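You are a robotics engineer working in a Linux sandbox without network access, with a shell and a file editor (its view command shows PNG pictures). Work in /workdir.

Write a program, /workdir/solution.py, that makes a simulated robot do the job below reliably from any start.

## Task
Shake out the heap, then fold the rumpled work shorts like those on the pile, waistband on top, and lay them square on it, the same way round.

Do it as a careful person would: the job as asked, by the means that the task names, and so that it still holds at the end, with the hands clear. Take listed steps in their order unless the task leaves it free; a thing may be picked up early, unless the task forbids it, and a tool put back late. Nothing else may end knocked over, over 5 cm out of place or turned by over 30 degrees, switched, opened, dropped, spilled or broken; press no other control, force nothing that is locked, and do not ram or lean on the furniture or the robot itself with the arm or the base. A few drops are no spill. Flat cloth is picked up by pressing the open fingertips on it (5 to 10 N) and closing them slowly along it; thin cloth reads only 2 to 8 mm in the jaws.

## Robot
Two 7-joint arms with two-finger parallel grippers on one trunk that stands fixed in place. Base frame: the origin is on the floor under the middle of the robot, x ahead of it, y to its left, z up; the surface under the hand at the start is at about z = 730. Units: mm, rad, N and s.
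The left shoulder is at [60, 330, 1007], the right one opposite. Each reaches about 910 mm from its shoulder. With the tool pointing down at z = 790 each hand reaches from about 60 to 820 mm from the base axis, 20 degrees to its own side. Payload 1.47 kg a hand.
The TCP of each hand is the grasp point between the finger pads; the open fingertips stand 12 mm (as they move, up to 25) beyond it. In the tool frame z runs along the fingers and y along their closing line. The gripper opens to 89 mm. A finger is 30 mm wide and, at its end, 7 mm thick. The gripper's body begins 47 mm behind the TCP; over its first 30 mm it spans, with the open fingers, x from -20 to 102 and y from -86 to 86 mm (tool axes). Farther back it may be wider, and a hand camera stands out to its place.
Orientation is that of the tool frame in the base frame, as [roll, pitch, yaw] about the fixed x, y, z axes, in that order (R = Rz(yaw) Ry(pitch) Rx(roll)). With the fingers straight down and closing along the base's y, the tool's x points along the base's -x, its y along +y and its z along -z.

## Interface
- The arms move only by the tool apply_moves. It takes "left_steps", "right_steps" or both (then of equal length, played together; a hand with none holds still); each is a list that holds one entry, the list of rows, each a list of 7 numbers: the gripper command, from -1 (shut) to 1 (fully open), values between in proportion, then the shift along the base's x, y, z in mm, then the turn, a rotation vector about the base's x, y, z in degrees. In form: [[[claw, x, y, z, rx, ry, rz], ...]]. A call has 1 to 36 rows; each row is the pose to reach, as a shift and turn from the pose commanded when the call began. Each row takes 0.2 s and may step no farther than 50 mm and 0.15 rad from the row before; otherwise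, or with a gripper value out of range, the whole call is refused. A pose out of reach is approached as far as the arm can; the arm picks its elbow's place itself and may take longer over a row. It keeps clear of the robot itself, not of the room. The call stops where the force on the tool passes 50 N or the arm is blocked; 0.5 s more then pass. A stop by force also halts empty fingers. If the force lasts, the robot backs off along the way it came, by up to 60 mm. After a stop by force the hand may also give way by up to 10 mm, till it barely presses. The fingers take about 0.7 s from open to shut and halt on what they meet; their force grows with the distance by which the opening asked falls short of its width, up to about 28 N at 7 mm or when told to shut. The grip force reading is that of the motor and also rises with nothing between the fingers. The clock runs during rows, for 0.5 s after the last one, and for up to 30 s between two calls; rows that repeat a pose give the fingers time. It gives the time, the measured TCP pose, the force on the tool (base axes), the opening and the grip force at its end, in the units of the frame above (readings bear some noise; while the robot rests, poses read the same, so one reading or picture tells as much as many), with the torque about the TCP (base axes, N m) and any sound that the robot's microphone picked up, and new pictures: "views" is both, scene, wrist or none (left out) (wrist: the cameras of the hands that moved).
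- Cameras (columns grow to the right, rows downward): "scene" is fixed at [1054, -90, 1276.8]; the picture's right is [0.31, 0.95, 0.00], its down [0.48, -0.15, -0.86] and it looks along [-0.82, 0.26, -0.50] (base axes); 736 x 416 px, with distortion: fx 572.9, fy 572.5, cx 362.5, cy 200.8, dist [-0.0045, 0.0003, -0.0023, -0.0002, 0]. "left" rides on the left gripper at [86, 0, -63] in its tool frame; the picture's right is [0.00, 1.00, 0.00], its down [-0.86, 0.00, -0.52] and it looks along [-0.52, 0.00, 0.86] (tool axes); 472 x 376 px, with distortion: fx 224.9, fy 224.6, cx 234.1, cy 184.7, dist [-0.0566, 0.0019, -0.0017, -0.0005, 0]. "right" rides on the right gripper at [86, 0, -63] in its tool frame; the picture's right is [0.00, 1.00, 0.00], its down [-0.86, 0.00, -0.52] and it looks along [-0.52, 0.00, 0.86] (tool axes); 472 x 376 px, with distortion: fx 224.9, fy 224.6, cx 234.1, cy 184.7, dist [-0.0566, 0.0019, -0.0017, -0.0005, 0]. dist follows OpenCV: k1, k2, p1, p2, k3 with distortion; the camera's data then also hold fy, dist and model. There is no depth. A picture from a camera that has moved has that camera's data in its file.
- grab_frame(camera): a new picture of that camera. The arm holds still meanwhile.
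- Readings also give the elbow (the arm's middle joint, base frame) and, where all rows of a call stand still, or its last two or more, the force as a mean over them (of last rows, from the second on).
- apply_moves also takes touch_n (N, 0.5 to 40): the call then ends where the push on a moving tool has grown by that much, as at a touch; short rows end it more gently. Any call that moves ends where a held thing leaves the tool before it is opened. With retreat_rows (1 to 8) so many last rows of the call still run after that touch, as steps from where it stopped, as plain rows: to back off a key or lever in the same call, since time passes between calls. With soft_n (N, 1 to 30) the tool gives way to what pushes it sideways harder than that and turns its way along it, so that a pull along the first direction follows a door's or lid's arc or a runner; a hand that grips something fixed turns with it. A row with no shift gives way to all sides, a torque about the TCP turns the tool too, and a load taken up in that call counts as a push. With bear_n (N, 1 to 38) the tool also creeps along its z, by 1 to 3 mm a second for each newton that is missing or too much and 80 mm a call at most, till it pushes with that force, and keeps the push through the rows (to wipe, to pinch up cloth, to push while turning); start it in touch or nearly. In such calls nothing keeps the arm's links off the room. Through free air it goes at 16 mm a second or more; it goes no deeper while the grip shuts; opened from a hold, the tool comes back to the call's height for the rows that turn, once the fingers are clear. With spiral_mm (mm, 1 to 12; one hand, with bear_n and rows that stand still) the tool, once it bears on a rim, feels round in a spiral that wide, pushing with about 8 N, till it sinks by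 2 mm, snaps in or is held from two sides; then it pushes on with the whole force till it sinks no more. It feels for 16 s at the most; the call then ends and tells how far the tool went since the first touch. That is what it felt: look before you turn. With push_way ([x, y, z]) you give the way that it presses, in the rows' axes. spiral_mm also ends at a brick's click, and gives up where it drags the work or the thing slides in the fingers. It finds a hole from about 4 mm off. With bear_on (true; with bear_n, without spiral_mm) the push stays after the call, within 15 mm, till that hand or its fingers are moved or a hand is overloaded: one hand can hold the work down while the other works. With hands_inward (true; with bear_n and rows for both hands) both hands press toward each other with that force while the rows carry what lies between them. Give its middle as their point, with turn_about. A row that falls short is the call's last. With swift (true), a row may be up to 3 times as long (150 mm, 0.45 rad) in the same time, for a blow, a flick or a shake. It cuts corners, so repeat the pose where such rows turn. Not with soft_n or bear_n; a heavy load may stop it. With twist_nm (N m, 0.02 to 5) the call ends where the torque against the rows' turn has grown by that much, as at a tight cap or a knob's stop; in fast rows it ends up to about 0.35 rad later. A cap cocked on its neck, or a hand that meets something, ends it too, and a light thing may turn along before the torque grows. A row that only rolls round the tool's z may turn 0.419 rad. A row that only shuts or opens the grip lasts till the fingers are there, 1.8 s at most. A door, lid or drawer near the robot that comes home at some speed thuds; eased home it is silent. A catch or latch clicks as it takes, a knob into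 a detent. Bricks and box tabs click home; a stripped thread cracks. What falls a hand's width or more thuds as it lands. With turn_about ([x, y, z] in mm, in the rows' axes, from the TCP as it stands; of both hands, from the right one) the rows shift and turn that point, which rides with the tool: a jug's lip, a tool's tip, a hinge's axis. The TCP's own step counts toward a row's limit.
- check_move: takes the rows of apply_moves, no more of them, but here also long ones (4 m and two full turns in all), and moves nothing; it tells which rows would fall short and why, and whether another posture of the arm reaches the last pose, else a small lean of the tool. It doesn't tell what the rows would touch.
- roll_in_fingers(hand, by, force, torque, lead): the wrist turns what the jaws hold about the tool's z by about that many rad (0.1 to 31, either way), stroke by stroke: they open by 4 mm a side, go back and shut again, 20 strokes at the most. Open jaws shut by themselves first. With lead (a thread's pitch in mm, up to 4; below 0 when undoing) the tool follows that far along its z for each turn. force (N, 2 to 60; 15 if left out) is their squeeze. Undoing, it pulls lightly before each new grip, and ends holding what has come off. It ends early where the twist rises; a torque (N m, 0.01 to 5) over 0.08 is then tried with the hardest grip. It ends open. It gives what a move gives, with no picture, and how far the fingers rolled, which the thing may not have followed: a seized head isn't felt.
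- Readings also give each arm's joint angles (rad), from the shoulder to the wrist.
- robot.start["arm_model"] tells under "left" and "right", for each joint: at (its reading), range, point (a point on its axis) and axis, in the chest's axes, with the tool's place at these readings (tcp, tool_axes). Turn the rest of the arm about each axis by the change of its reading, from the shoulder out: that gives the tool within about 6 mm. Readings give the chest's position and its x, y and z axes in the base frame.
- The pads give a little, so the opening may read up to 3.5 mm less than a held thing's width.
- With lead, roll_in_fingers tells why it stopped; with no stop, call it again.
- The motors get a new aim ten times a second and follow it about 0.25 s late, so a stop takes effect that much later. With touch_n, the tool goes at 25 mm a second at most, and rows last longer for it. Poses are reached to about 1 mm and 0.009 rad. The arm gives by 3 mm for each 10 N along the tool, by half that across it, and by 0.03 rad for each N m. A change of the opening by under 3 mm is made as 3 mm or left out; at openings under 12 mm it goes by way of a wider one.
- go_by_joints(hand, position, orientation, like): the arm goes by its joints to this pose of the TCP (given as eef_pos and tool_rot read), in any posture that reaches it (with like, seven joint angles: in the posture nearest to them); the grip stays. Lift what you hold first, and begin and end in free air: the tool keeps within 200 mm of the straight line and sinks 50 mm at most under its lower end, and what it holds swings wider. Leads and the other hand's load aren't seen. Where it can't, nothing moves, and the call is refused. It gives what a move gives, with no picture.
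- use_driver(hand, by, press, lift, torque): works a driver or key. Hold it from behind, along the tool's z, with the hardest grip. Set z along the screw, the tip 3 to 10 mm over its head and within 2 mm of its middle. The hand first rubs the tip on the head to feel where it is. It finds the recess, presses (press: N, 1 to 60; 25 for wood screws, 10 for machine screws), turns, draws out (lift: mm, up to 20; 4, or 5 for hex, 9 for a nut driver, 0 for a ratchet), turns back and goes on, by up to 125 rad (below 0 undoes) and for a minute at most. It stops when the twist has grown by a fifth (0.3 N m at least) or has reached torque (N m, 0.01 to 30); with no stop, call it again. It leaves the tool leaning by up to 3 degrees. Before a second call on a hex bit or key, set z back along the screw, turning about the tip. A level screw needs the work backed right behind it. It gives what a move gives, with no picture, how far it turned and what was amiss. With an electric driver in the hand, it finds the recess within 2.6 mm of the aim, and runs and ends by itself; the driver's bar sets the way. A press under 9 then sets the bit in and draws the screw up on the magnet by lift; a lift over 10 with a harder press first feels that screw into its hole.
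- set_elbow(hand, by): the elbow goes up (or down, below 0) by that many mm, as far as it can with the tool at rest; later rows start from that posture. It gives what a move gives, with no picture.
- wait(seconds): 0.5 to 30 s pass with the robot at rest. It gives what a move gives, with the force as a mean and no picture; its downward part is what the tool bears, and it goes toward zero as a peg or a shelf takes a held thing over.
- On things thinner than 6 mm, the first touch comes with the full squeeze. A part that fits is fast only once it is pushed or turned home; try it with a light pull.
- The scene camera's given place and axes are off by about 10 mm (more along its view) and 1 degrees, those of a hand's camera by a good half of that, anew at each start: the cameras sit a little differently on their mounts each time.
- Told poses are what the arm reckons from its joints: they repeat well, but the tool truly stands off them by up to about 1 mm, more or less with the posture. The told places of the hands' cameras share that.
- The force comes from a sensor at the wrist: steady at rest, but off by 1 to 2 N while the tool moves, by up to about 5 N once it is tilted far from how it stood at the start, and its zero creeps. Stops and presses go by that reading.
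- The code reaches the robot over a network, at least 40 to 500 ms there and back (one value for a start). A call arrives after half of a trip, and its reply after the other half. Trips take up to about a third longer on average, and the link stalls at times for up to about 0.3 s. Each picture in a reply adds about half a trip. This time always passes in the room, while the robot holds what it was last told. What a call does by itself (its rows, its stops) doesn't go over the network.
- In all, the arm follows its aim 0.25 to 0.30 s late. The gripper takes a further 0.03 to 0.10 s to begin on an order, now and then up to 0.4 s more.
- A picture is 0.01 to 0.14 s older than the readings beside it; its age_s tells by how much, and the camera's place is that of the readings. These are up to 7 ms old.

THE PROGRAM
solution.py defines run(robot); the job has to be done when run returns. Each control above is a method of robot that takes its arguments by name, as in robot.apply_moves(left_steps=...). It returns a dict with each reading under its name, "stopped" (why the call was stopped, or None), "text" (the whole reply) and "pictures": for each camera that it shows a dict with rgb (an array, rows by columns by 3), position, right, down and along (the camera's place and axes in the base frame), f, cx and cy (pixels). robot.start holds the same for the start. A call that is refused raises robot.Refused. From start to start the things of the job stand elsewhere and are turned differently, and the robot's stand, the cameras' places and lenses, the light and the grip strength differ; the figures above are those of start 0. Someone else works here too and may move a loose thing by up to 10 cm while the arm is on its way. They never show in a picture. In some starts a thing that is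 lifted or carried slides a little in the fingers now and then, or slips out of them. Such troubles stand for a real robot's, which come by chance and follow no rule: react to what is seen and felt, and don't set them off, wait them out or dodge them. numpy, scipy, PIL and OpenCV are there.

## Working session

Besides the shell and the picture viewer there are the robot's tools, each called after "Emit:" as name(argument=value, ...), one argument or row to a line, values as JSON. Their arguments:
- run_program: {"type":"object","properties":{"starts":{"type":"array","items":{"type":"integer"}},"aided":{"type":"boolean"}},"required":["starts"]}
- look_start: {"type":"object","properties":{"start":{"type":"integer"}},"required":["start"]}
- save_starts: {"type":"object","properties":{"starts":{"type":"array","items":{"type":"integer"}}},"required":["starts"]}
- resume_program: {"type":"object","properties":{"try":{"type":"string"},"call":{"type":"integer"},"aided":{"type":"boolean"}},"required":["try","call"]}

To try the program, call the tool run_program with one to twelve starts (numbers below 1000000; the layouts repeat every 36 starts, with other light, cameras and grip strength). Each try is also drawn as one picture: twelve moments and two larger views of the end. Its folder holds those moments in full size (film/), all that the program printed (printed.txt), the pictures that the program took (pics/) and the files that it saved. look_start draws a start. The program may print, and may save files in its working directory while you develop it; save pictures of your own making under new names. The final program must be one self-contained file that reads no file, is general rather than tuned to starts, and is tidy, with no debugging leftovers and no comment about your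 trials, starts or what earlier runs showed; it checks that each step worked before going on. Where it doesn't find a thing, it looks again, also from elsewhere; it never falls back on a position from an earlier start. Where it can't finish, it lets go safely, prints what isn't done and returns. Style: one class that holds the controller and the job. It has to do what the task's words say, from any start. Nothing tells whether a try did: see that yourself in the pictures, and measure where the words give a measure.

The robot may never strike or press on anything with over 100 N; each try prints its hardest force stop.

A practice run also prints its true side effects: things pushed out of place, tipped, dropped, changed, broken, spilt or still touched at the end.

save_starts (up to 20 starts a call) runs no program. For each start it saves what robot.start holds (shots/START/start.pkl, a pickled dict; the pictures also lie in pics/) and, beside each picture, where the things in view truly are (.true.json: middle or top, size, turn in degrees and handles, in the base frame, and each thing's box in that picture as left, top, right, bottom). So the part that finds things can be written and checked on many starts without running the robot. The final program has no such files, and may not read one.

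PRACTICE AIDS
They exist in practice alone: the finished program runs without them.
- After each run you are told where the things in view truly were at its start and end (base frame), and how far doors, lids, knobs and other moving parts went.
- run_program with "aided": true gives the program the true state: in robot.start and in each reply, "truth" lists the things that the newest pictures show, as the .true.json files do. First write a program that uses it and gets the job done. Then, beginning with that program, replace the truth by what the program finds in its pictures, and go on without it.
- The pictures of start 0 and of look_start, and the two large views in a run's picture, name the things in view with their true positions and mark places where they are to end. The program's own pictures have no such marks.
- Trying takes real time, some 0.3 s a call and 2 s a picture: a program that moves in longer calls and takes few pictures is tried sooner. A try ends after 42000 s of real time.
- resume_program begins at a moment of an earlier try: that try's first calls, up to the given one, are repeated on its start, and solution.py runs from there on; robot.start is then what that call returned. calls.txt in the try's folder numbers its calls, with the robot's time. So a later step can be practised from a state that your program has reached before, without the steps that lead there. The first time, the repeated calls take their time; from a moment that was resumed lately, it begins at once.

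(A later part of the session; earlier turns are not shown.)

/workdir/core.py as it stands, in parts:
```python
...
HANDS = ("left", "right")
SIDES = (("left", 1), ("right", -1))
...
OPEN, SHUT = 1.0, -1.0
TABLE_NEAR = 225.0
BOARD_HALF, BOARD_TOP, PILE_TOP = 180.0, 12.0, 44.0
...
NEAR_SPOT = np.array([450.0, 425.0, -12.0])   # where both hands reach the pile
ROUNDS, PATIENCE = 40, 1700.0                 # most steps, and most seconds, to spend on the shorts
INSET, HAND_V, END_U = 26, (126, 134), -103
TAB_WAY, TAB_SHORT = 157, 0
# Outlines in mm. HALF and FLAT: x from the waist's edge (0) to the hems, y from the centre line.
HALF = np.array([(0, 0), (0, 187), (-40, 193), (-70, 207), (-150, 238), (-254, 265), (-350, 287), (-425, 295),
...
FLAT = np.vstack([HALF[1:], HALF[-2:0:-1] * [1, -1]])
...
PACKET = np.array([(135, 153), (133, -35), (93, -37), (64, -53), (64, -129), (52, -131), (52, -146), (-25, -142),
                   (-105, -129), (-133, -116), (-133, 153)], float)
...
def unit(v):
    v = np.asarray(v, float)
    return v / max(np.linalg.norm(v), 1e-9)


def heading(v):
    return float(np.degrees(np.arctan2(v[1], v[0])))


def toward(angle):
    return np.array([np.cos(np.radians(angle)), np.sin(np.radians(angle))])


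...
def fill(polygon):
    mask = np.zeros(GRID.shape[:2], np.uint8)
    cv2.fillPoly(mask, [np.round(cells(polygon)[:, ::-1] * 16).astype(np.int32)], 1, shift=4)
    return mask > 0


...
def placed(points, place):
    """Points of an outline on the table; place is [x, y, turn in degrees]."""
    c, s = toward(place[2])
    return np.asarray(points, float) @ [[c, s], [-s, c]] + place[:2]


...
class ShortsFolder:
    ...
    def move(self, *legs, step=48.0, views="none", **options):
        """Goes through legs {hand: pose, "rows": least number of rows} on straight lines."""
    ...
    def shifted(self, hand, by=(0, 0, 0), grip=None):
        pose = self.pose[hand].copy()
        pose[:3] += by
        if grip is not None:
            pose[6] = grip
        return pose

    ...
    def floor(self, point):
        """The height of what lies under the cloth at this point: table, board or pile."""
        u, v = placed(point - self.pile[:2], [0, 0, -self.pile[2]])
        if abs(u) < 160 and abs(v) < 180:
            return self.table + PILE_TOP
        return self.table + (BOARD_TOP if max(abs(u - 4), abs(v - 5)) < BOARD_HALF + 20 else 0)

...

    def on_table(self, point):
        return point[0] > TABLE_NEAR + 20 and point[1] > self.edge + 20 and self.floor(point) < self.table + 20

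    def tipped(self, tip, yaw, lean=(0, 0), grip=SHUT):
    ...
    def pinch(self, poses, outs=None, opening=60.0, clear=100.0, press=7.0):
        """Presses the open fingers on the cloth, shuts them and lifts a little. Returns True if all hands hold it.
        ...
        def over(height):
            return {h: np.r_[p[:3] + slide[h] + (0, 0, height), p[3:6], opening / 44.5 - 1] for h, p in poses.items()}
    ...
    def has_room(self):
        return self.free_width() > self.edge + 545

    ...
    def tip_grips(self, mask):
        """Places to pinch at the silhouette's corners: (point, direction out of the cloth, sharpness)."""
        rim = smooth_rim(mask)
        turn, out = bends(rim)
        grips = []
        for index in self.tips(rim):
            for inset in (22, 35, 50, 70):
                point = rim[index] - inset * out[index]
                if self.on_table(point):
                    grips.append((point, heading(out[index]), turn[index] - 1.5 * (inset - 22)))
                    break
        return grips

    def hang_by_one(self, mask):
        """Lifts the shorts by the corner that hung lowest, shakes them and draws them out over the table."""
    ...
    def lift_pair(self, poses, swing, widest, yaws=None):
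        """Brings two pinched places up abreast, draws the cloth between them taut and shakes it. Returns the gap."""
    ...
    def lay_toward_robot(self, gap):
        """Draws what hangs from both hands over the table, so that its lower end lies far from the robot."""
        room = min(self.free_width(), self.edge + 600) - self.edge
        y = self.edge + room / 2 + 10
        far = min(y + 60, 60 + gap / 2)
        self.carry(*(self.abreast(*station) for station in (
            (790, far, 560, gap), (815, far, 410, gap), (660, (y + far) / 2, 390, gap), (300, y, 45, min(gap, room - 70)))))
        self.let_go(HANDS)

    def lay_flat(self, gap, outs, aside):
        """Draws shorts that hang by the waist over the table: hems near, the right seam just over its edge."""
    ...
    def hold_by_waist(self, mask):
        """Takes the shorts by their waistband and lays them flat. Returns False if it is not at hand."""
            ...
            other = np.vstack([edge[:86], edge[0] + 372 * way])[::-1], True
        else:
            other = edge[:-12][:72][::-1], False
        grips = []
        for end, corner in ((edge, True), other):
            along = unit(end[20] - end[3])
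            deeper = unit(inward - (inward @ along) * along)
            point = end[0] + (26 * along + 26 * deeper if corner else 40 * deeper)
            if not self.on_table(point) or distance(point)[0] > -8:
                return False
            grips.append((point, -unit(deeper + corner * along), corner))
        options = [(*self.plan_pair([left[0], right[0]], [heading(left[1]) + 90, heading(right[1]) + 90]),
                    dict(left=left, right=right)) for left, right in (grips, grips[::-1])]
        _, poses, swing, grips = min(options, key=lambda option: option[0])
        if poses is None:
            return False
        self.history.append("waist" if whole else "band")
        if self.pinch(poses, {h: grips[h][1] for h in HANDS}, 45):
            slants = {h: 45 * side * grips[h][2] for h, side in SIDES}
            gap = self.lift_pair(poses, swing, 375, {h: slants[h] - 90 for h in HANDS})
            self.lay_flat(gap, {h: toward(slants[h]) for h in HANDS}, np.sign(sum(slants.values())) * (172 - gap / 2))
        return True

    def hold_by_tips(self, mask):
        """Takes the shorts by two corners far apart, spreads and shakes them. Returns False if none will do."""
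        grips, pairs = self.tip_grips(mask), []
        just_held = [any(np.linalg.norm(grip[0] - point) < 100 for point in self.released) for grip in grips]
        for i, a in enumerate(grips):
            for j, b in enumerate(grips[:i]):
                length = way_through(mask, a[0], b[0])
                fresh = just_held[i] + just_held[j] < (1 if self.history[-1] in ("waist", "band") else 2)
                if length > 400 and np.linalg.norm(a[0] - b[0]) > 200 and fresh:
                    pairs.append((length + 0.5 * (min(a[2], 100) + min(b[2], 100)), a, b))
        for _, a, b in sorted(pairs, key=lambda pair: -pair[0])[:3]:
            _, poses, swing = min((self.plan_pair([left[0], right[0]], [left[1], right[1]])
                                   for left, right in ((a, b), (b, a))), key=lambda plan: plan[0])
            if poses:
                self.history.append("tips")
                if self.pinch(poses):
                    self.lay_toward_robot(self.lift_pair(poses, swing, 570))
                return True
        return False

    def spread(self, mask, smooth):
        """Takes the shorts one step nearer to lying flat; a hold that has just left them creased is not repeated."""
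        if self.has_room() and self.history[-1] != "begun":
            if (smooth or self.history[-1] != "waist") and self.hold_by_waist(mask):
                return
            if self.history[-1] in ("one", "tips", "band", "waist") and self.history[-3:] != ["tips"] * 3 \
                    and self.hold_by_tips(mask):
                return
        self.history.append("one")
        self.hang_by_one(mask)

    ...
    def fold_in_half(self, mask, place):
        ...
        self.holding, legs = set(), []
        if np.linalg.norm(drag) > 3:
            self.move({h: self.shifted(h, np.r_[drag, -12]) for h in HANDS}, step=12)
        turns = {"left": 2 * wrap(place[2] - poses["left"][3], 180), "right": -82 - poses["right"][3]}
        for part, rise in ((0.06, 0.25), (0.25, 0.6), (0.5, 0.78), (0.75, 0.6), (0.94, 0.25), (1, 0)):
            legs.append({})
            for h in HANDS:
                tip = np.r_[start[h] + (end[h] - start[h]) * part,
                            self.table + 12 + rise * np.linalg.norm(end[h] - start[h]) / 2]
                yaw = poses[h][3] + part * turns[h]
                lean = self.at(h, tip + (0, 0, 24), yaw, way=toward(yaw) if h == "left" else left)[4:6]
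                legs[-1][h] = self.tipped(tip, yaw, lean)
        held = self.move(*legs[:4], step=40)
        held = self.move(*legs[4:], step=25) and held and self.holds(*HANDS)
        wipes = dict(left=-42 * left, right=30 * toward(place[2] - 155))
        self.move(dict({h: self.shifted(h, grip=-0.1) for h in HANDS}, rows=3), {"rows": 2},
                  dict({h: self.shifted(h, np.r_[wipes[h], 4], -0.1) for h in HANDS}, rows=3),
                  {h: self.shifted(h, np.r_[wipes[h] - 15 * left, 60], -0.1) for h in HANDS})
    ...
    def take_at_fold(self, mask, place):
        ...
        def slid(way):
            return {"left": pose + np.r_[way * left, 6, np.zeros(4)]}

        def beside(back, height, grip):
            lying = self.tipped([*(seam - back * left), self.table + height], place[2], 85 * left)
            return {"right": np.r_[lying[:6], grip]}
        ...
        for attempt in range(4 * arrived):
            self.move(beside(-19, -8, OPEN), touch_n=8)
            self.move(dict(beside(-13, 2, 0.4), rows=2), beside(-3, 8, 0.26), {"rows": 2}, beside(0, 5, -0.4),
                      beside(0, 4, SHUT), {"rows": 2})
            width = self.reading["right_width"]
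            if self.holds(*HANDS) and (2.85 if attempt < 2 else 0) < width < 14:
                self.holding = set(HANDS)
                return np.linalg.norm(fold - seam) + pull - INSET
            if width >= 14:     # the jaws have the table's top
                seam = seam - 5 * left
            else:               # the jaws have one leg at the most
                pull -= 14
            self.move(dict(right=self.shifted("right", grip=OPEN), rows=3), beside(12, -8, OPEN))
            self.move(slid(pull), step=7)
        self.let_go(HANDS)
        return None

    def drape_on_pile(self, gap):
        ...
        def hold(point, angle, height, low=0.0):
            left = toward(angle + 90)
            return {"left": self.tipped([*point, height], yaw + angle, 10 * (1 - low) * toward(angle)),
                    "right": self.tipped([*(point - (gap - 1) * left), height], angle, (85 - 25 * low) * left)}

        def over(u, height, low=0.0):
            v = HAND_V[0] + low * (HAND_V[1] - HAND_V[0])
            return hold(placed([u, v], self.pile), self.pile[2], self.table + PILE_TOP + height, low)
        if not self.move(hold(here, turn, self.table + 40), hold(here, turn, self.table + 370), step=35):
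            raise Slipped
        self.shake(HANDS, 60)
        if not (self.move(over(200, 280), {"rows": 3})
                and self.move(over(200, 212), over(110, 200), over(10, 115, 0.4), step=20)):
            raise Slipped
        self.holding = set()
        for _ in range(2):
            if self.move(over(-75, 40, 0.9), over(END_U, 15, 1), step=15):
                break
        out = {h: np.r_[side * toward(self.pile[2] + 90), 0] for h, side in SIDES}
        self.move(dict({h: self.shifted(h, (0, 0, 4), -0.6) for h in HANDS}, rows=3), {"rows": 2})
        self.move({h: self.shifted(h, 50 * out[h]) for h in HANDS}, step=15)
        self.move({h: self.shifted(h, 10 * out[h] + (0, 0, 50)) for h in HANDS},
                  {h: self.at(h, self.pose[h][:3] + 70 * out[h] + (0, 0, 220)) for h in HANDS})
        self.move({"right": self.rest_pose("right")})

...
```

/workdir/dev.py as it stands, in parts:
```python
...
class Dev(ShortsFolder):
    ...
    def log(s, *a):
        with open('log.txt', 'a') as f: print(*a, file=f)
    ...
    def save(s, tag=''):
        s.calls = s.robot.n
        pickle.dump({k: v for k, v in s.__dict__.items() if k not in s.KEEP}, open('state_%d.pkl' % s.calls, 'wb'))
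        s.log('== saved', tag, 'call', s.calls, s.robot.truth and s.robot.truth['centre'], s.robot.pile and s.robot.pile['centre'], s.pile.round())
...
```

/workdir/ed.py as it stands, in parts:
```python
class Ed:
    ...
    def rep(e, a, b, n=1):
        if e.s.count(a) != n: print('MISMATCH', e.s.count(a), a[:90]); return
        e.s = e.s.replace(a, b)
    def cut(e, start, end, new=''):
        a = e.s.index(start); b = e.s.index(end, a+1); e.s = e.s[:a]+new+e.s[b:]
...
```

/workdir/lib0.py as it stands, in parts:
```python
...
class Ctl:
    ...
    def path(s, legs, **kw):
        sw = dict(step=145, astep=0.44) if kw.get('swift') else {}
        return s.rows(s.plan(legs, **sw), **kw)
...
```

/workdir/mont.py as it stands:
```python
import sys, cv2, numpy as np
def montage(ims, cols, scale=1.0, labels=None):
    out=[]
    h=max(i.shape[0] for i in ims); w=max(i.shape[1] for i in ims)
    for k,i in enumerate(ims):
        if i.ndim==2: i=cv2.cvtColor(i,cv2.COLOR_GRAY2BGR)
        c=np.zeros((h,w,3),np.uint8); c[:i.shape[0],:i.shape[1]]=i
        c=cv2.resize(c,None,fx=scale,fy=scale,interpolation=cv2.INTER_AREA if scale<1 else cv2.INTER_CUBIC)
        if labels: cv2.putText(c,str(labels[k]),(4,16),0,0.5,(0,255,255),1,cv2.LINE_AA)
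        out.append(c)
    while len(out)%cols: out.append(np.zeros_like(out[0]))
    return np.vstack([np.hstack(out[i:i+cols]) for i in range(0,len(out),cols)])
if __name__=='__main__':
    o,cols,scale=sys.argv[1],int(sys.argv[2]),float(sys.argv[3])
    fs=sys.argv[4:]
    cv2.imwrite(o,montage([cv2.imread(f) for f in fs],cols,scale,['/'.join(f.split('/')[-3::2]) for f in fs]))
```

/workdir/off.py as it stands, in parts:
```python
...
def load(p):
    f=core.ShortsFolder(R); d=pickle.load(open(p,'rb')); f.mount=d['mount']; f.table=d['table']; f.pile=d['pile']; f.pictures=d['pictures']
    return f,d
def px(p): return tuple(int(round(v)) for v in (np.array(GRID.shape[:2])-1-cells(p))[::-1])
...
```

View /workdir/tmp/a.png

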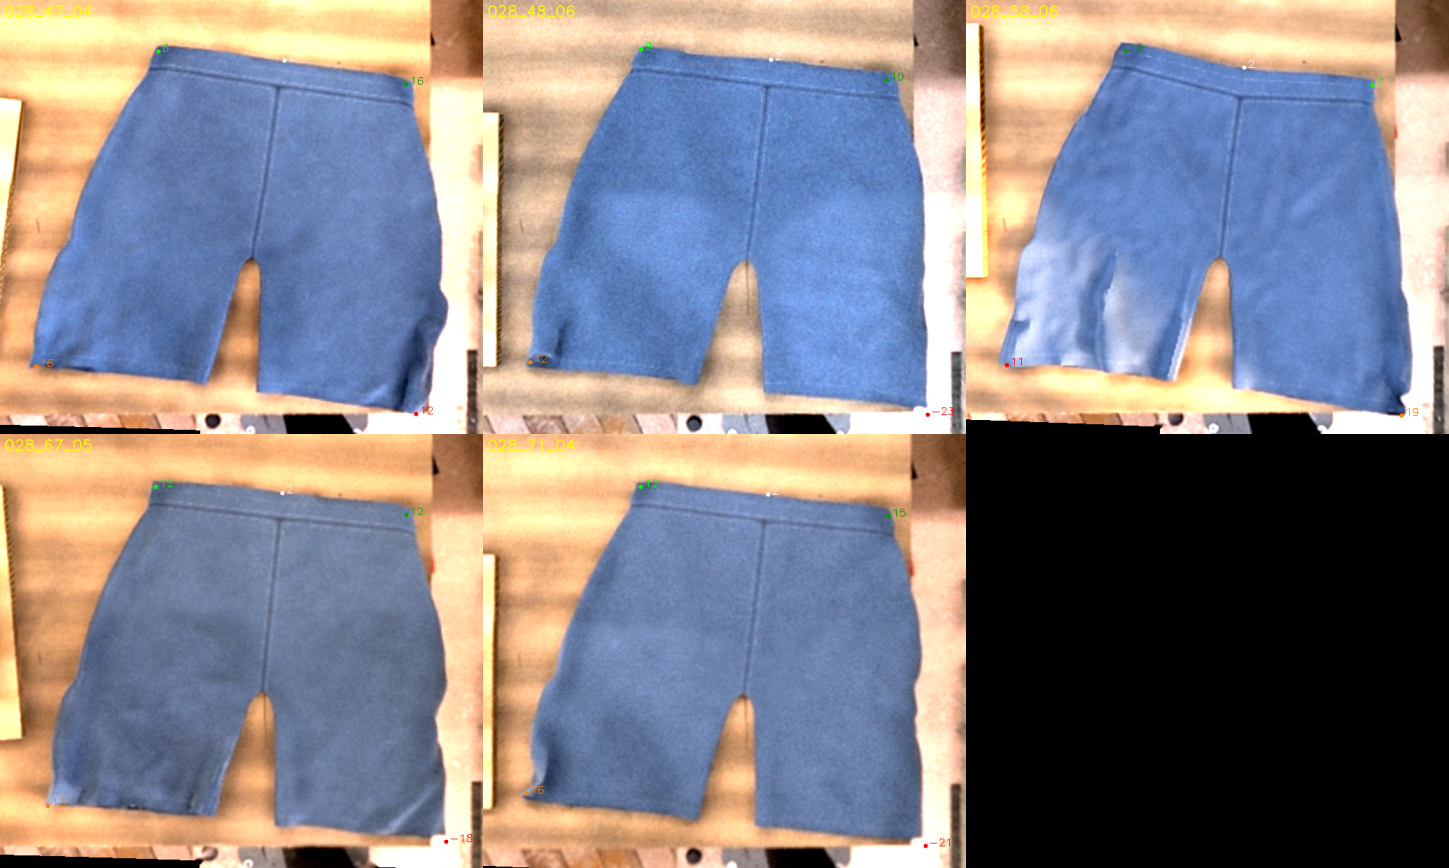

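```bash
cd /workdir && python3 mont.py tmp/a.png 2 2.0 runs/028_start47/side_1.png runs/028_start48/side_1.png runs/028_start71/side_1.png runs/028_start67/side_1.png; head -5 runs/028_start47/calls.txt | cut -c1-300; ls runs/028_start47/pics | head -8; cat runs/028_start47/printed.txt | tail -30 | cut -c1-600
```

```text
1 1.3 s apply_moves
2 6.9 s apply_moves
3 9.1 s go_by_joints
4 11.6 s apply_moves
5 15.3 s apply_moves
000_left.json
000_left.png
000_right.json
000_right.png
000_scene.json
000_scene.png
005_left.json
005_left.png
begun one tips waist halved take | real 8976
```

View /workdir/tmp/a.png

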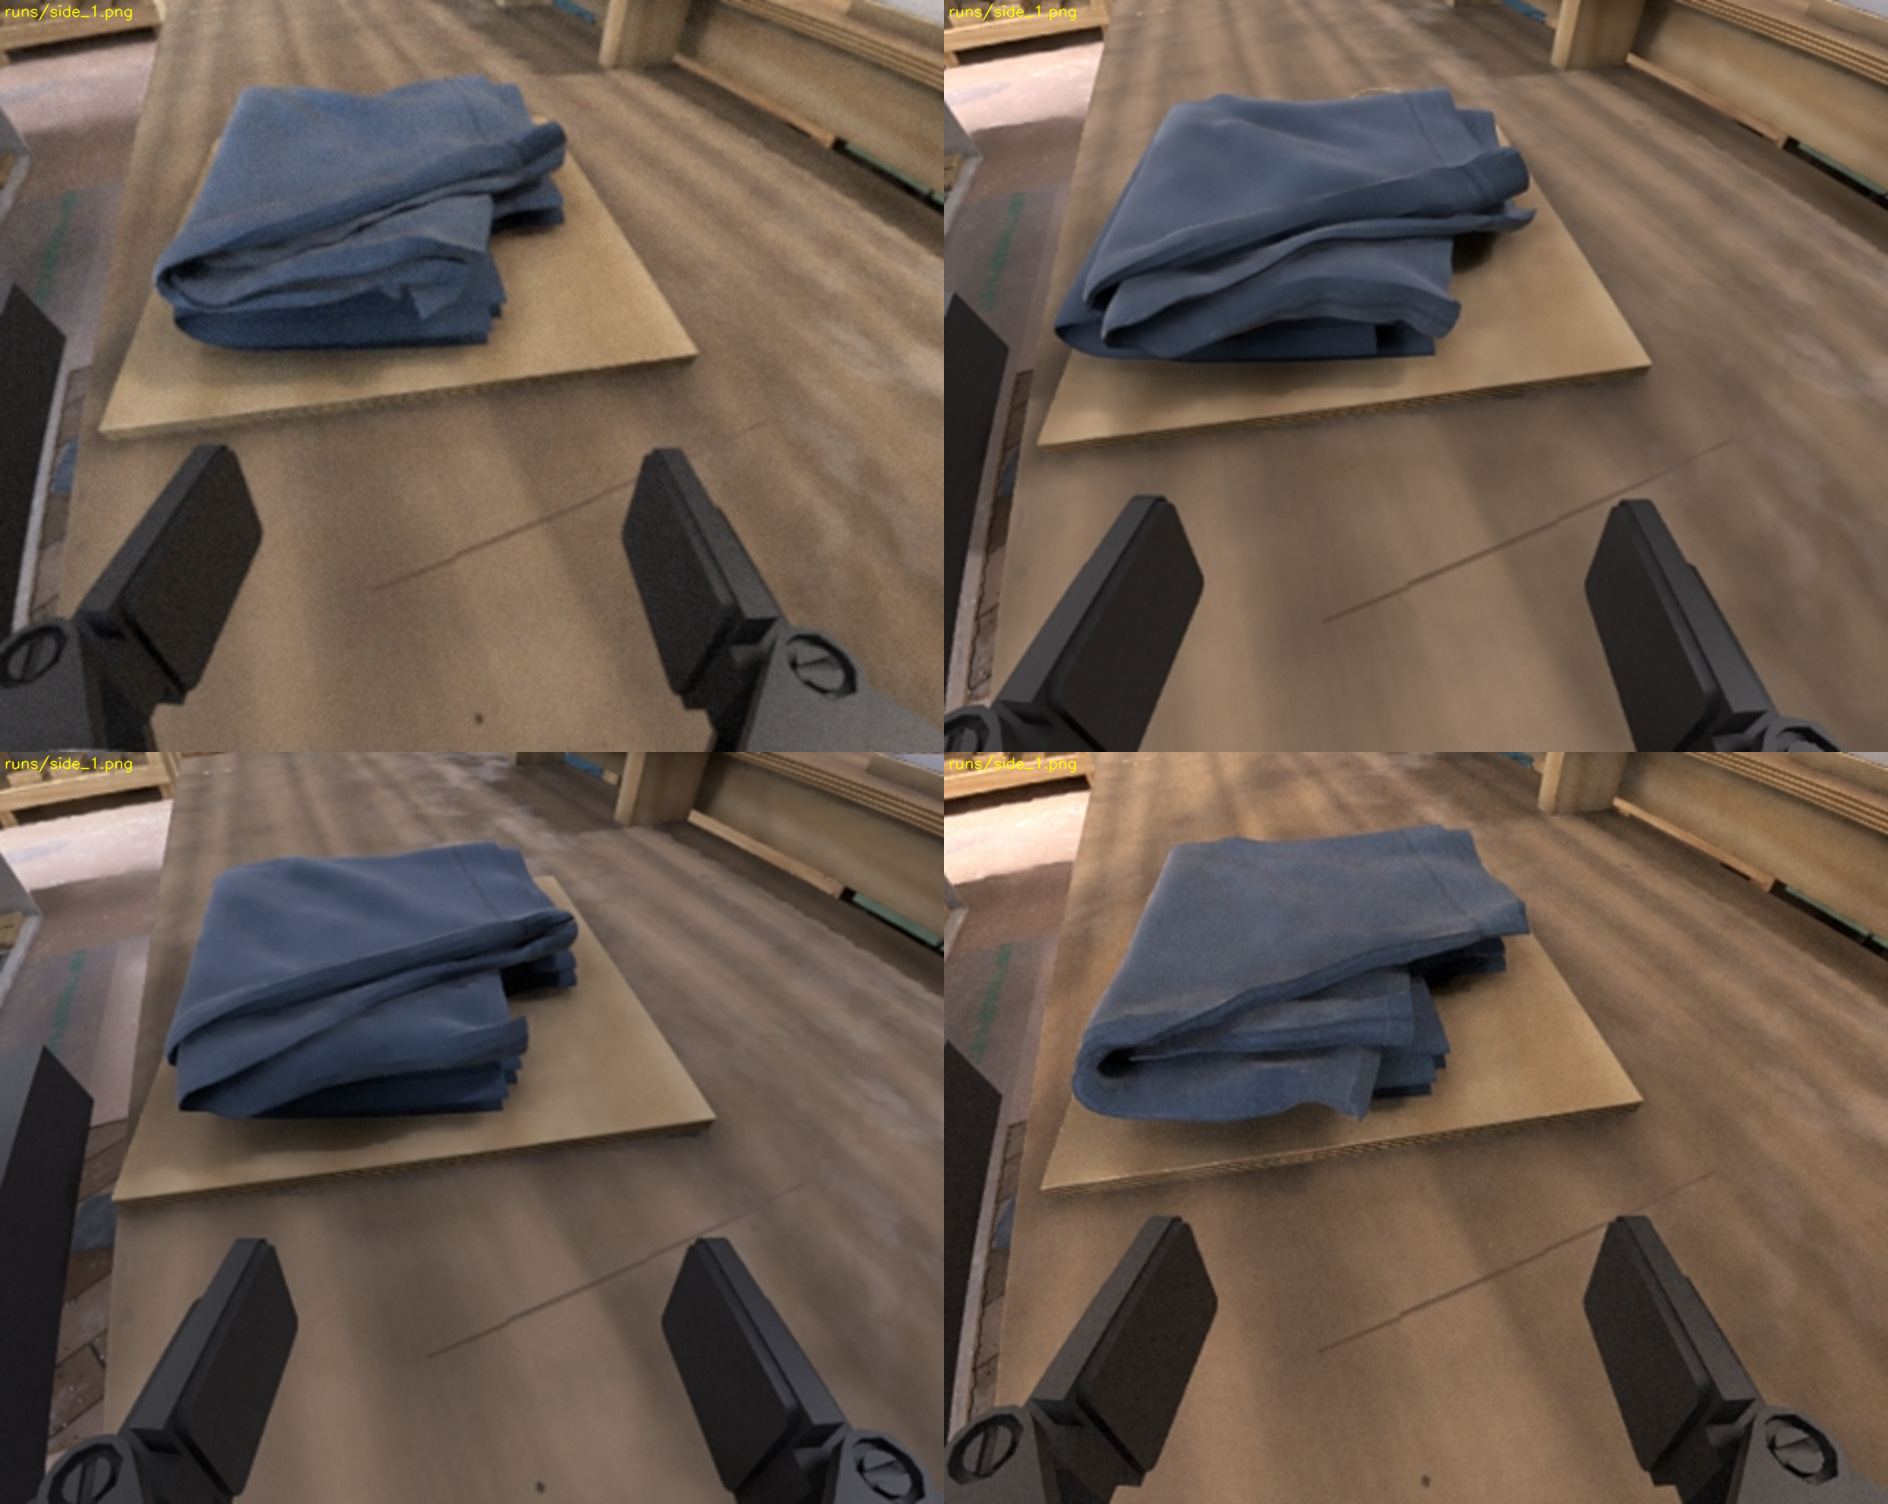

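```bash
cd /workdir && python3 - <<'EOF'
import pickle,glob
for s in (47,48,71,67):
    for f in sorted(glob.glob('runs/028_start%d/top_*.pkl'%s)):
        d=pickle.load(open(f,'rb'))
        if d['tag']=='final':
            print(s,{k:v for k,v in d['truth'].items() if k!='box'})
            if s==47: print(d['true_pile'])
EOF
ls shots | head -3; cat shots/0/pics/*scene.true.json 2>/dev/null | head -c 1800 || ls shots/0
```

```text
47 {'name': 'blue work shorts', 'centre': [444.0, 448.0, 786.0], 'corners': [[300.0, 335.0, 796.0], [477.0, 282.0, 803.0], [615.0, 550.0, 780.0], [364.0, 595.0, 781.0]], 'top_z': 816.0, 'own_corners': [[479.0, 290.0, 793.0], [437.0, 280.0, 775.0], [573.0, 405.0, 812.0], [584.0, 390.0, 791.0]], 'lies_open': 0.3, 'neck': [615.0, 546.0, 789.0]}
{'name': 'folded blue work shorts', 'centre': [453.0, 427.0, 766.0], 'size': [317.0, 278.0, 16.0], 'yaw': -101.0, 'tilt': 0, 'foot_top_z': [758.0, 774.0]}
48 {'name': 'blue work shorts', 'centre': [439.0, 433.0, 785.0], 'corners': [[301.0, 312.0, 782.0], [479.0, 268.0, 790.0], [617.0, 502.0, 780.0], [343.0, 589.0, 787.0]], 'top_z': 813.0, 'own_corners': [[476.0, 267.0, 776.0], [425.0, 337.0, 775.0], [564.0, 378.0, 812.0], [571.0, 351.0, 764.0]], 'lies_open': 0.31, 'neck': [617.0, 502.0, 780.0]}
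71 {'name': 'blue work shorts', 'centre': [417.0, 446.0, 785.0], 'corners': [[284.0, 309.0, 779.0], [473.0, 284.0, 790.0], [587.0, 541.0, 789.0], [311.0, 583.0, 788.0]], 'top_z': 808.0, 'own_corners': [[473.0, 284.0, 790.0], [430.0, 306.0, 775.0], [552.0, 387.0, 803.0], [555.0, 373.0, 785.0]], 'lies_open': 0.31, 'neck': [585.0, 543.0, 780.0]}
67 {'name': 'blue work shorts', 'centre': [444.0, 446.0, 783.0], 'corners': [[290.0, 309.0, 776.0], [425.0, 250.0, 773.0], [627.0, 546.0, 777.0], [359.0, 598.0, 794.0]], 'top_z': 804.0, 'own_corners': [[469.0, 292.0, 792.0], [423.0, 257.0, 762.0], [589.0, 366.0, 788.0], [600.0, 391.0, 781.0]], 'lies_open': 0.33, 'neck': [627.0, 536.0, 793.0]}
0
1
10
{"time_s": 0.0, "things": [{"name": "blue work shorts", "centre": [545.0, 196.0, 763.0], "corners": [[426.0, 256.0, 740.0], [507.0, 82.0, 731.0], [666.0, 232.0, 741.0], [558.0, 330.0, 736.0]], "top_z": 852.0, "own_corners": [[596.0, 187.0, 731.0], [591.0, 305.0, 731.0], [482.0, 318.0, 733.0], [456.0, 169.0, 733.0]], "lies_open": 0.18, "neck": [528.0, 273.0, 731.0], "box": [352, 271, 539, 402]}]}
```

```bash
cd /workdir && for d in runs/026_start* runs/028_start*; do if grep -q "== took [0-9]" $d/log.txt; then echo "$d $(grep '== saved' $d/log.txt | grep -B1 draped | head -2 | sed 's/.*\] \[\([^]]*\)\] \[.*/\1/' | tr '\n' '|')"; awk '/== took [0-9]/{f=1;n=0} f&&/^#/{n++; if(n==5||n==6)print; if(n>6)exit}' $d/log.txt | sed 's/ e-\?[0-9]* q\[[^]]*\]//g' | cut -c1-150; fi; done
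```

```text
runs/026_start37 455.0, 439.0, 766.0|455.0, 439.0, 766.0|
#157 apply  t416.3 r87 l[372, 588, 813] F[4.2, -0.9, 6.3] w3.2/28 r[326, 359, 802] F[3.5, 0.9, 0.2] w2.5/28
#158 apply  t418.2 r66 l[370, 587, 813] F[0.5, 0.6, 1.1] w17.3/0 r[325, 360, 806] F[2.4, 1.0, 0.3] w18.0/0
runs/026_start38 450.0, 428.0, 766.0|449.0, 428.0, 766.0|
#122 apply  t357.6 r151 l[363, 577, 812] F[1.8, -1.1, 3.2] w2.8/6 r[319, 344, 804] F[1.8, -1.7, 0.5] w2.5/27
#123 apply  t360.9 r112 l[361, 577, 813] F[-0.1, 0.4, 0.0] w17.6/0 r[319, 344, 807] F[0.6, -0.8, 0.4] w17.6/0
runs/026_start39 455.0, 428.0, 766.0|455.0, 428.0, 766.0|
#130 apply  t359.0 r120 l[374, 580, 812] F[2.0, -0.4, 1.6] w2.4/27 r[322, 329, 802] F[0.9, -0.1, 0.2] w2.4/28
#131 apply  t361.0 r72 l[374, 580, 815] F[0.0, 0.4, 0.3] w17.6/0 r[322, 330, 805] F[-0.1, -0.3, -0.6] w17.2/0
runs/026_start40 452.0, 428.0, 766.0|452.0, 429.0, 766.0|
#141 apply  t383.2 r87 l[370, 579, 811] F[1.8, -0.8, 1.6] w2.4/22 r[326, 349, 802] F[1.3, -0.4, 1.1] w2.4/22
#142 apply  t385.9 r67 l[370, 579, 813] F[-0.4, 0.2, 0.3] w17.2/0 r[325, 350, 805] F[0.5, -0.3, 0.2] w17.6/0
runs/026_start42 455.0, 438.0, 766.0|455.0, 438.0, 766.0|
#161 apply  t420.5 r82 l[373, 589, 811] F[2.4, -0.3, 1.2] w4.3/28 r[326, 355, 801] F[1.2, -0.5, 0.1] w1.9/27
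#162 apply  t422.4 r46 l[373, 590, 814] F[0.5, 0.6, -0.4] w18.0/0 r[325, 355, 804] F[-0.1, -0.3, 0.1] w17.7/0
runs/026_start62 454.0, 430.0, 766.0|454.0, 430.0, 766.0|
#128 apply  t368.3 r155 l[371, 580, 813] F[2.4, -1.0, 4.2] w4.0/28 r[323, 350, 804] F[0.7, 0.5, 0.5] w2.3/28
#129 apply  t371.4 r119 l[370, 580, 814] F[-0.6, 0.3, 1.1] w18.1/0 r[324, 351, 807] F[0.1, 0.5, -0.1] w17.2/0
runs/026_start64 452.0, 425.0, 766.0|452.0, 425.0, 766.0|
#134 apply  t355.6 r121 l[369, 575, 813] F[3.0, -0.4, 3.9] w4.1/28 r[321, 341, 799] F[-0.1, -3.1, 8.4] w3.2/28
#135 apply  t357.4 r81 l[367, 574, 814] F[0.0, -0.2, 0.0] w18.0/0 r[318, 341, 801] F[-1.1, -1.7, 6.2] w17.7/0
runs/026_start66 454.0, 430.0, 766.0|453.0, 430.0, 766.0|
#125 apply  t314.6 r157 l[371, 580, 812] F[3.4, -0.3, 3.2] w4.1/28 r[325, 349, 802] F[1.0, 0.4, 0.3] w4.1/28
#126 apply  t316.3 r72 l[370, 580, 813] F[0.8, -0.1, 0.6] w18.1/0 r[325, 350, 806] F[-0.1, 0.5, 0.7] w18.1/0
runs/026_start68 455.0, 434.0, 766.0|455.0, 434.0, 766.0|
#129 apply  t332.8 r145 l[371, 585, 810] F[2.2, -0.5, 2.0] w2.3/25 r[321, 344, 802] F[1.3, -0.2, 0.3] w2.3/26
#130 apply  t334.8 r94 l[371, 584, 813] F[0.0, 0.4, -0.1] w17.9/0 r[321, 344, 806] F[0.3, 0.3, 0.0] w17.9/0
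runs/026_start69 453.0, 427.0, 766.0|453.0, 427.0, 766.0|
#145 apply  t376.9 r96 l[370, 578, 811] F[2.7, 0.4, 3.3] w2.5/28 r[324, 348, 802] F[1.2, 0.3, 0.1] w2.5/28
#146 apply  t378.6 r47 l[369, 577, 813] F[0.1, 1.7, 0.6] w17.5/0 r[324, 348, 807] F[0.3, 0.3, -0.3] w17.2/0
runs/028_start47 453.0, 427.0, 766.0|453.0, 427.0, 766.0|
#140 apply  t408.7 r216 l[376, 580, 811] F[3.3, -1.7, 3.8] w2.9/28 r[330, 348, 803] F[1.6, 1.1, 1.0] w4.0/28
#141 apply  t411.2 r215 l[374, 580, 813] F[0.3, 0.6, 1.3] w17.7/0 r[329, 348, 806] F[0.6, 1.4, 0.7] w17.3/0
runs/028_start48 451.0, 431.0, 766.0|422.0, 438.0, 766.0|
#158 apply  t417.4 r168 l[375, 583, 810] F[2.5, -1.9, 3.2] w3.3/8 r[331, 354, 804] F[3.8, 2.6, 3.7] w4.0/27
#159 apply  t419.2 r80 l[374, 583, 813] F[0.3, 0.0, 0.5] w18.2/0 r[330, 354, 806] F[1.0, 3.3, 4.4] w17.2/0
runs/028_start58 455.0, 429.0, 766.0|455.0, 429.0, 766.0|
#172 apply  t450.0 r86 l[379, 582, 810] F[2.6, -0.2, 1.1] w3.3/5 r[340, 368, 802] F[1.6, -0.6, 1.4] w1.9/28
#173 apply  t451.7 r49 l[379, 582, 813] F[0.2, 0.3, -0.2] w18.1/0 r[339, 368, 805] F[-0.1, -0.7, 0.5] w17.0/0
runs/028_start67 455.0, 429.0, 766.0|455.0, 429.0, 766.0|
#162 apply  t440.7 r176 l[382, 580, 810] F[3.1, -1.0, 1.7] w3.5/28 r[335, 352, 803] F[0.4, 1.7, -0.3] w4.5/28
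#163 apply  t443.0 r125 l[381, 580, 812] F[1.0, 0.2, -0.5] w17.5/0 r[334, 352, 807] F[-0.7, 2.1, -0.2] w17.1/0
runs/028_start71 437.0, 430.0, 766.0|437.0, 430.0, 766.0|
#133 apply  t348.0 r133 l[361, 584, 811] F[2.6, 0.2, 3.0] w3.5/28 r[316, 353, 803] F[2.8, -0.7, 2.2] w3.8/29
#134 apply  t349.9 r76 l[360, 583, 813] F[0.4, 1.1, 0.2] w17.9/0 r[315, 354, 805] F[0.8, 0.0, 1.2] w17.3/0
```

```bash
cd /workdir && cat > tmp/slips.py <<'EOF'
import glob,re,numpy as np,collections
rows=[]
for d in sorted(glob.glob('runs/02[13568]_start*')):
    try: L=[l for l in open(d+'/log.txt').read().split('\n') if not l.startswith('   true')]
    except: continue
    for i,l in enumerate(L):
        m=re.match(r'== (one|tips|waist|band|turn) \[',l)
        if not m: continue
        k=0;first=None;lost=None;n=0
        for x in L[i+1:i+24]:
            if x.startswith(('== saved','== pinch failed')): break
            if not x.startswith('#'): continue
            hs={h:(float(w),float(f)) for h,w,f in re.findall(r' ([lr])\[[^]]*\] F\[[^]]*\] w(-?[\d.]+)/(-?\d+)',x)}
            if 'bear_n' in x and first is None: k=1;continue
            if k and first is None: first=hs; continue
            if first:
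                n+=1
                if any(w>15 for w,f in hs.values()): break
                z=[h for h,(w,f) in hs.items() if w<0.8]
                if z and not lost: lost=(z[0],n,'swift' in x,'touch' in x)
        if first:
            for h,(w,f) in first.items():
                if 0.8<w<15: rows.append((d[5:],m.group(1),h,w,f,lost if lost and lost[0]==h else None))
for r in rows:
    if r[5]: print(r)
F=np.array([r[4] for r in rows]); S=np.array([bool(r[5]) for r in rows])
for a,b in((0,4),(5,6),(7,9),(10,15),(16,40)): k=(F>=a)&(F<=b); print(a,b,k.sum(),S[k].sum())
EOF
python3 tmp/slips.py
```

```text
('021_start15', 'one', 'l', 5.0, 4.0, ('l', 1, False, False))
('021_start20', 'tips', 'r', 6.4, 3.0, ('r', 4, True, False))
('023_start10', 'one', 'l', 5.1, 5.0, ('l', 2, True, False))
('023_start15', 'tips', 'r', 6.8, 11.0, ('r', 1, False, False))
('028_start43', 'waist', 'r', 4.1, 3.0, ('r', 2, False, True))
('028_start50', 'tips', 'l', 6.8, 6.0, ('l', 1, False, False))
('028_start50', 'one', 'l', 6.0, 5.0, ('l', 2, True, False))
0 4 35 3
5 6 76 3
7 9 134 0
10 15 87 1
16 40 324 0
```

```bash
cd /workdir && cat ed.py && python3 - <<'EOF'
from ed import Ed
e=Ed('core.py')
e.rep('''ROUNDS, PATIENCE = 40, 1700.0                 # most steps, and most seconds, to spend on the shorts
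INSET, HAND_V, END_U = 26, (126, 134), -103
TAB_WAY, TAB_SHORT = 157, 0
''','''INSET = 26.0                                  # mm from the centre fold to the left hand's grip
TAB_WAY, TAB_SHORT = 157.0, 1.0               # the hem corner's pinch: its direction, and mm that it is laid short
ROUNDS, PATIENCE = 40, 1300.0                 # most steps, and most seconds, to spend on the shorts
''')
e.rep('''    def on_table(self, point):
        return point[0] > TABLE_NEAR + 20 and point[1] > self.edge + 20 and self.floor(point) < self.table + 20
''','''    def can_pinch(self, point, *fingers):
        """Whether a point lies on the table, with the open fingers (offsets from it) clear of the pile."""
        return point[0] > TABLE_NEAR + 20 and point[1] > self.edge + 20 \\
            and all(self.floor(point + finger) < self.table + 20 for finger in (0, *fingers))
''')
e.rep('''                point = rim[index] - inset * out[index]
                if self.on_table(point):
''','''                point, across = rim[index] - inset * out[index], 30 * toward(heading(out[index]) + 90)
                if self.can_pinch(point, across, -across):
''')
e.rep('''            if not self.on_table(point) or distance(point)[0] > -8:
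                return False
            grips.append((point, -unit(deeper + corner * along), corner))
''','''            out = -unit(deeper + corner * along)
            if not self.can_pinch(point, 45 * out) or distance(point)[0] > -8:
                return False
            grips.append((point, out, corner))
''')
e.rep('''        self.history.append("waist" if whole else "band")
        if self.pinch(poses, {h: grips[h][1] for h in HANDS}, 45):
            slants = {h: 45 * side * grips[h][2] for h, side in SIDES}
            gap = self.lift_pair(poses, swing, 375, {h: slants[h] - 90 for h in HANDS})
            self.lay_flat(gap, {h: toward(slants[h]) for h in HANDS}, np.sign(sum(slants.values())) * (172 - gap / 2))
        return True
''','''        self.history.append("waist" if whole else "band")
        if self.pinch(poses, {h: grips[h][1] for h in HANDS}, 45):
            slants = {h: 45 * side * grips[h][2] for h, side in SIDES}
            gap = self.lift_pair(poses, swing, 375, {h: slants[h] - 90 for h in HANDS})
            self.lay_flat(gap, {h: toward(slants[h]) for h in HANDS}, np.sign(sum(slants.values())) * (172 - gap / 2))
        else:
            self.history[-1] = "missed"
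        return True

    def was_just_held(self, point):
        """Whether a point lies near the line between the places where the hands last let go."""
        return bool(self.released) and np.linalg.norm(
            np.linspace(self.released[0], self.released[-1], 20) - point, axis=1).min() < 115
''')
e.rep('''        just_held = [any(np.linalg.norm(grip[0] - point) < 100 for point in self.released) for grip in grips]
''','''        just_held = [int(self.was_just_held(grip[0])) for grip in grips]
''')
e.cut('''        if self.has_room() and self.history[-1] != "begun":''','''        self.history.append("one")
        self.hang_by_one(mask)''','''        last = self.history[-1]
        if self.has_room() and last != "begun" and self.history[-2:] != ["missed"] * 2:
            if (smooth or last != "waist") and self.hold_by_waist(mask):
                return
            legs_free = last in ("waist", "band") and mask.sum() > 0.8 * fill(placed(FLAT, [750, 300, 0])).sum()
            if (legs_free or last in ("one", "tips")) and self.history[-4:] != ["tips"] * 4 and self.hold_by_tips(mask):
                return
''')
e.rep('''            (790, far, 560, gap), (815, far, 410, gap), (660, (y + far) / 2, 390, gap), (300, y, 45, min(gap, room - 70)))))
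''','''            (790, far, 565, gap), (808, far, 505, gap), (765, far, 415, gap), (650, (y + far) / 2, 378, gap),
            (300, y, 45, min(gap, room - 70)))))
''')
e.rep('''                            self.table + 12 + rise * np.linalg.norm(end[h] - start[h]) / 2]
''','''                            self.table + (12 if h == "left" else 16) + rise * np.linalg.norm(end[h] - start[h]) / 2]
''')
e.rep('''            if width >= 14:     # the jaws have the table's top
                seam = seam - 5 * left
            else:               # the jaws have one leg at the most
                pull -= 14
            self.move(dict(right=self.shifted("right", grip=OPEN), rows=3), beside(12, -8, OPEN))
            self.move(slid(pull), step=7)
''','''            if width >= 14:     # the jaws have the table's top
                seam = seam - 5 * left
            else:               # the jaws have one leg at the most: both hands draw the shorts farther out
                pull -= 16
                self.move({**slid(pull), **beside(16, 4, SHUT)}, step=6)
            self.move(dict(right=self.shifted("right", grip=OPEN), rows=3), beside(16, -8, OPEN))
''')
e.rep('''            v = HAND_V[0] + low * (HAND_V[1] - HAND_V[0])
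            return hold(placed([u, v], self.pile), self.pile[2], self.table + PILE_TOP + height, low)
''','''            point = placed([u, PACKET[:, 1].max() - INSET - 1 + 8 * low], self.pile)
            return hold(point, self.pile[2], self.table + PILE_TOP + height, low)
''')
e.rep('''            if self.move(over(-75, 40, 0.9), over(END_U, 15, 1), step=15):
''','''            if self.move(over(-75, 45, 0.9), over(-103, 26, 1), over(-103, 16, 1), step=15):
''')
e.save()
EOF
grep -n "on_table\|HAND_V\|END_U" core.py dev.py; sed -n '/def spread/,/# ---- Folding/p' core.py
cat > tmp/area.py <<'EOF'
import sys,glob; sys.path.insert(0,'/workdir')
from off import *
A=fill(placed(FLAT,[750,300,0])).sum()
for f in sorted(glob.glob('runs/02[568]_start*/top_*.pkl')):
    d=pickle.load(open(f,'rb')); h=d['history']
    prev=h[-1] if d['tag'] in('end','fold') else (h[-2] if len(h)>1 else '')
    if prev in('waist','band') and d['mask'] is not None and d['tag'] not in ('fold','halved','take'): print(f[5:],prev,'->',d['tag'],round(d['mask'].sum()/A,2),d['truth']['lies_open'])
EOF
cat off.py | head -20; python3 tmp/area.py
```

```text
class Ed:
    def __init__(e, name): e.name = name; e.s = open(name).read()
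    def rep(e, a, b, n=1):
        if e.s.count(a) != n: print('MISMATCH', e.s.count(a), a[:90]); return
        e.s = e.s.replace(a, b)
    def cut(e, start, end, new=''):
        a = e.s.index(start); b = e.s.index(end, a+1); e.s = e.s[:a]+new+e.s[b:]
    def save(e): open(e.name, 'w').write(e.s)
    def spread(self, mask, smooth):
        """Takes the shorts one step nearer to lying flat; a hold that has just left them creased is not repeated."""
        last = self.history[-1]
        if self.has_room() and last != "begun" and self.history[-2:] != ["missed"] * 2:
            if (smooth or last != "waist") and self.hold_by_waist(mask):
                return
            legs_free = last in ("waist", "band") and mask.sum() > 0.8 * fill(placed(FLAT, [750, 300, 0])).sum()
            if (legs_free or last in ("one", "tips")) and self.history[-4:] != ["tips"] * 4 and self.hold_by_tips(mask):
                return
        self.history.append("one")
        self.hang_by_one(mask)

    # ---- Folding ----
import sys,pickle,numpy as np,cv2,glob
sys.path.insert(0,'/workdir')
import core
from core import *
from mont import montage
st=pickle.load(open('/workdir/shots/0/start.pkl','rb'))
class R: start=st
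def load(p):
    f=core.ShortsFolder(R); d=pickle.load(open(p,'rb')); f.mount=d['mount']; f.table=d['table']; f.pile=d['pile']; f.pictures=d['pictures']
    return f,d
def px(p): return tuple(int(round(v)) for v in (np.array(GRID.shape[:2])-1-cells(p))[::-1])
def lab(p): return p.split('/')[-2][:3]+'_'+p.split('/')[-2][9:]+' '+p[-6:-4]
025_start15/top_04.pkl band -> band 0.91 0.88
025_start15/top_05.pkl band -> tips 0.89 0.85
025_start15/top_09.pkl band -> end 0.48 0.49
025_start17/top_04.pkl band -> waist 0.67 0.65
025_start17/top_08.pkl band -> end 0.55 0.53
025_start18/top_04.pkl band -> one 0.92 0.87
025_start19/top_04.pkl band -> band 0.92 0.88
025_start19/top_05.pkl band -> tips 0.83 0.79
025_start19/top_08.pkl waist -> tips 0.61 0.57
025_start24/top_06.pkl band -> band 0.87 0.83
025_start24/top_07.pkl band -> tips 0.86 0.82
025_start9/top_05.pkl band -> one 0.61 0.58
026_start41/top_05.pkl band -> one 0.64 0.6
026_start65/top_06.pkl band -> tips 0.89 0.86
026_start65/top_08.pkl band -> end 0.91 0.86
028_start43/top_05.pkl waist -> tips 0.68 0.64
028_start48/top_04.pkl band -> tips 0.87 0.85
028_start49/top_05.pkl band -> tips 0.92 0.89
028_start49/top_07.pkl band -> end 0.94 0.91
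028_start56/top_04.pkl waist -> tips 0.7 0.67
028_start61/top_04.pkl band -> waist 0.68 0.64
028_start61/top_05.pkl waist -> tips 0.7 0.67
028_start70/top_04.pkl waist -> tips 0.72 0.69
```

```bash
cd /workdir && cat > tmp/tipshow.py <<'EOF'
import sys; sys.path.insert(0,'/workdir')
from off import *
ims=[]
class Stop(Exception): pass
for n in sys.argv[1:]:
    r,s,k=n.split('_'); p='runs/%s_start%s/top_%s.pkl'%(r,s,k); f,d=load(p); f.edge=-79; f.released=d['held']
    f.history=list(d['history'] if d['tag']=='end' else d['history'][:-1])
    im=cv2.imread(p[:-3]+'png'); mask=d['mask']
    for g in f.tip_grips(mask): cv2.circle(im,px(g[0]),5,(0,255,255),1)
    def pinch(poses,*a,**k):
        for q in poses.values(): cv2.circle(im,px(q[:2]),9,(0,0,255),2)
        raise Stop
    f.pinch=pinch
    try: f.spread(mask,False)
    except Stop: pass
    ims.append(im[40:,210:]); print(n,f.history[-2:],end=' | ')
cv2.imwrite('tmp/a.png',montage(ims,6,0.8,sys.argv[1:]))
EOF
python3 tmp/tipshow.py 025_15_05 025_24_07 026_65_06 026_65_08 028_49_05 028_49_07 028_48_04 028_56_04 028_61_05 028_70_04 028_57_04 028_57_05 028_57_06 028_57_08 028_61_07 028_70_07 028_43_04 028_70_05
```

```text
025_15_05 ['band', 'tips'] | 025_24_07 ['band', 'tips'] | 026_65_06 ['band', 'tips'] | 026_65_08 ['band', 'waist'] | 028_49_05 ['band', 'tips'] | 028_49_07 ['band', 'tips'] | 028_48_04 ['band', 'tips'] | 028_56_04 ['waist', 'one'] | 028_61_05 ['waist', 'one'] | 028_70_04 ['waist', 'one'] | 028_57_04 ['tips', 'tips'] | 028_57_05 ['tips', 'tips'] | 028_57_06 ['tips', 'tips'] | 028_57_08 ['tips', 'tips'] | 028_61_07 ['tips', 'tips'] | 028_70_07 ['tips', 'waist'] | 028_43_04 ['tips', 'tips'] | 028_70_05 ['tips', 'tips'] | 
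```

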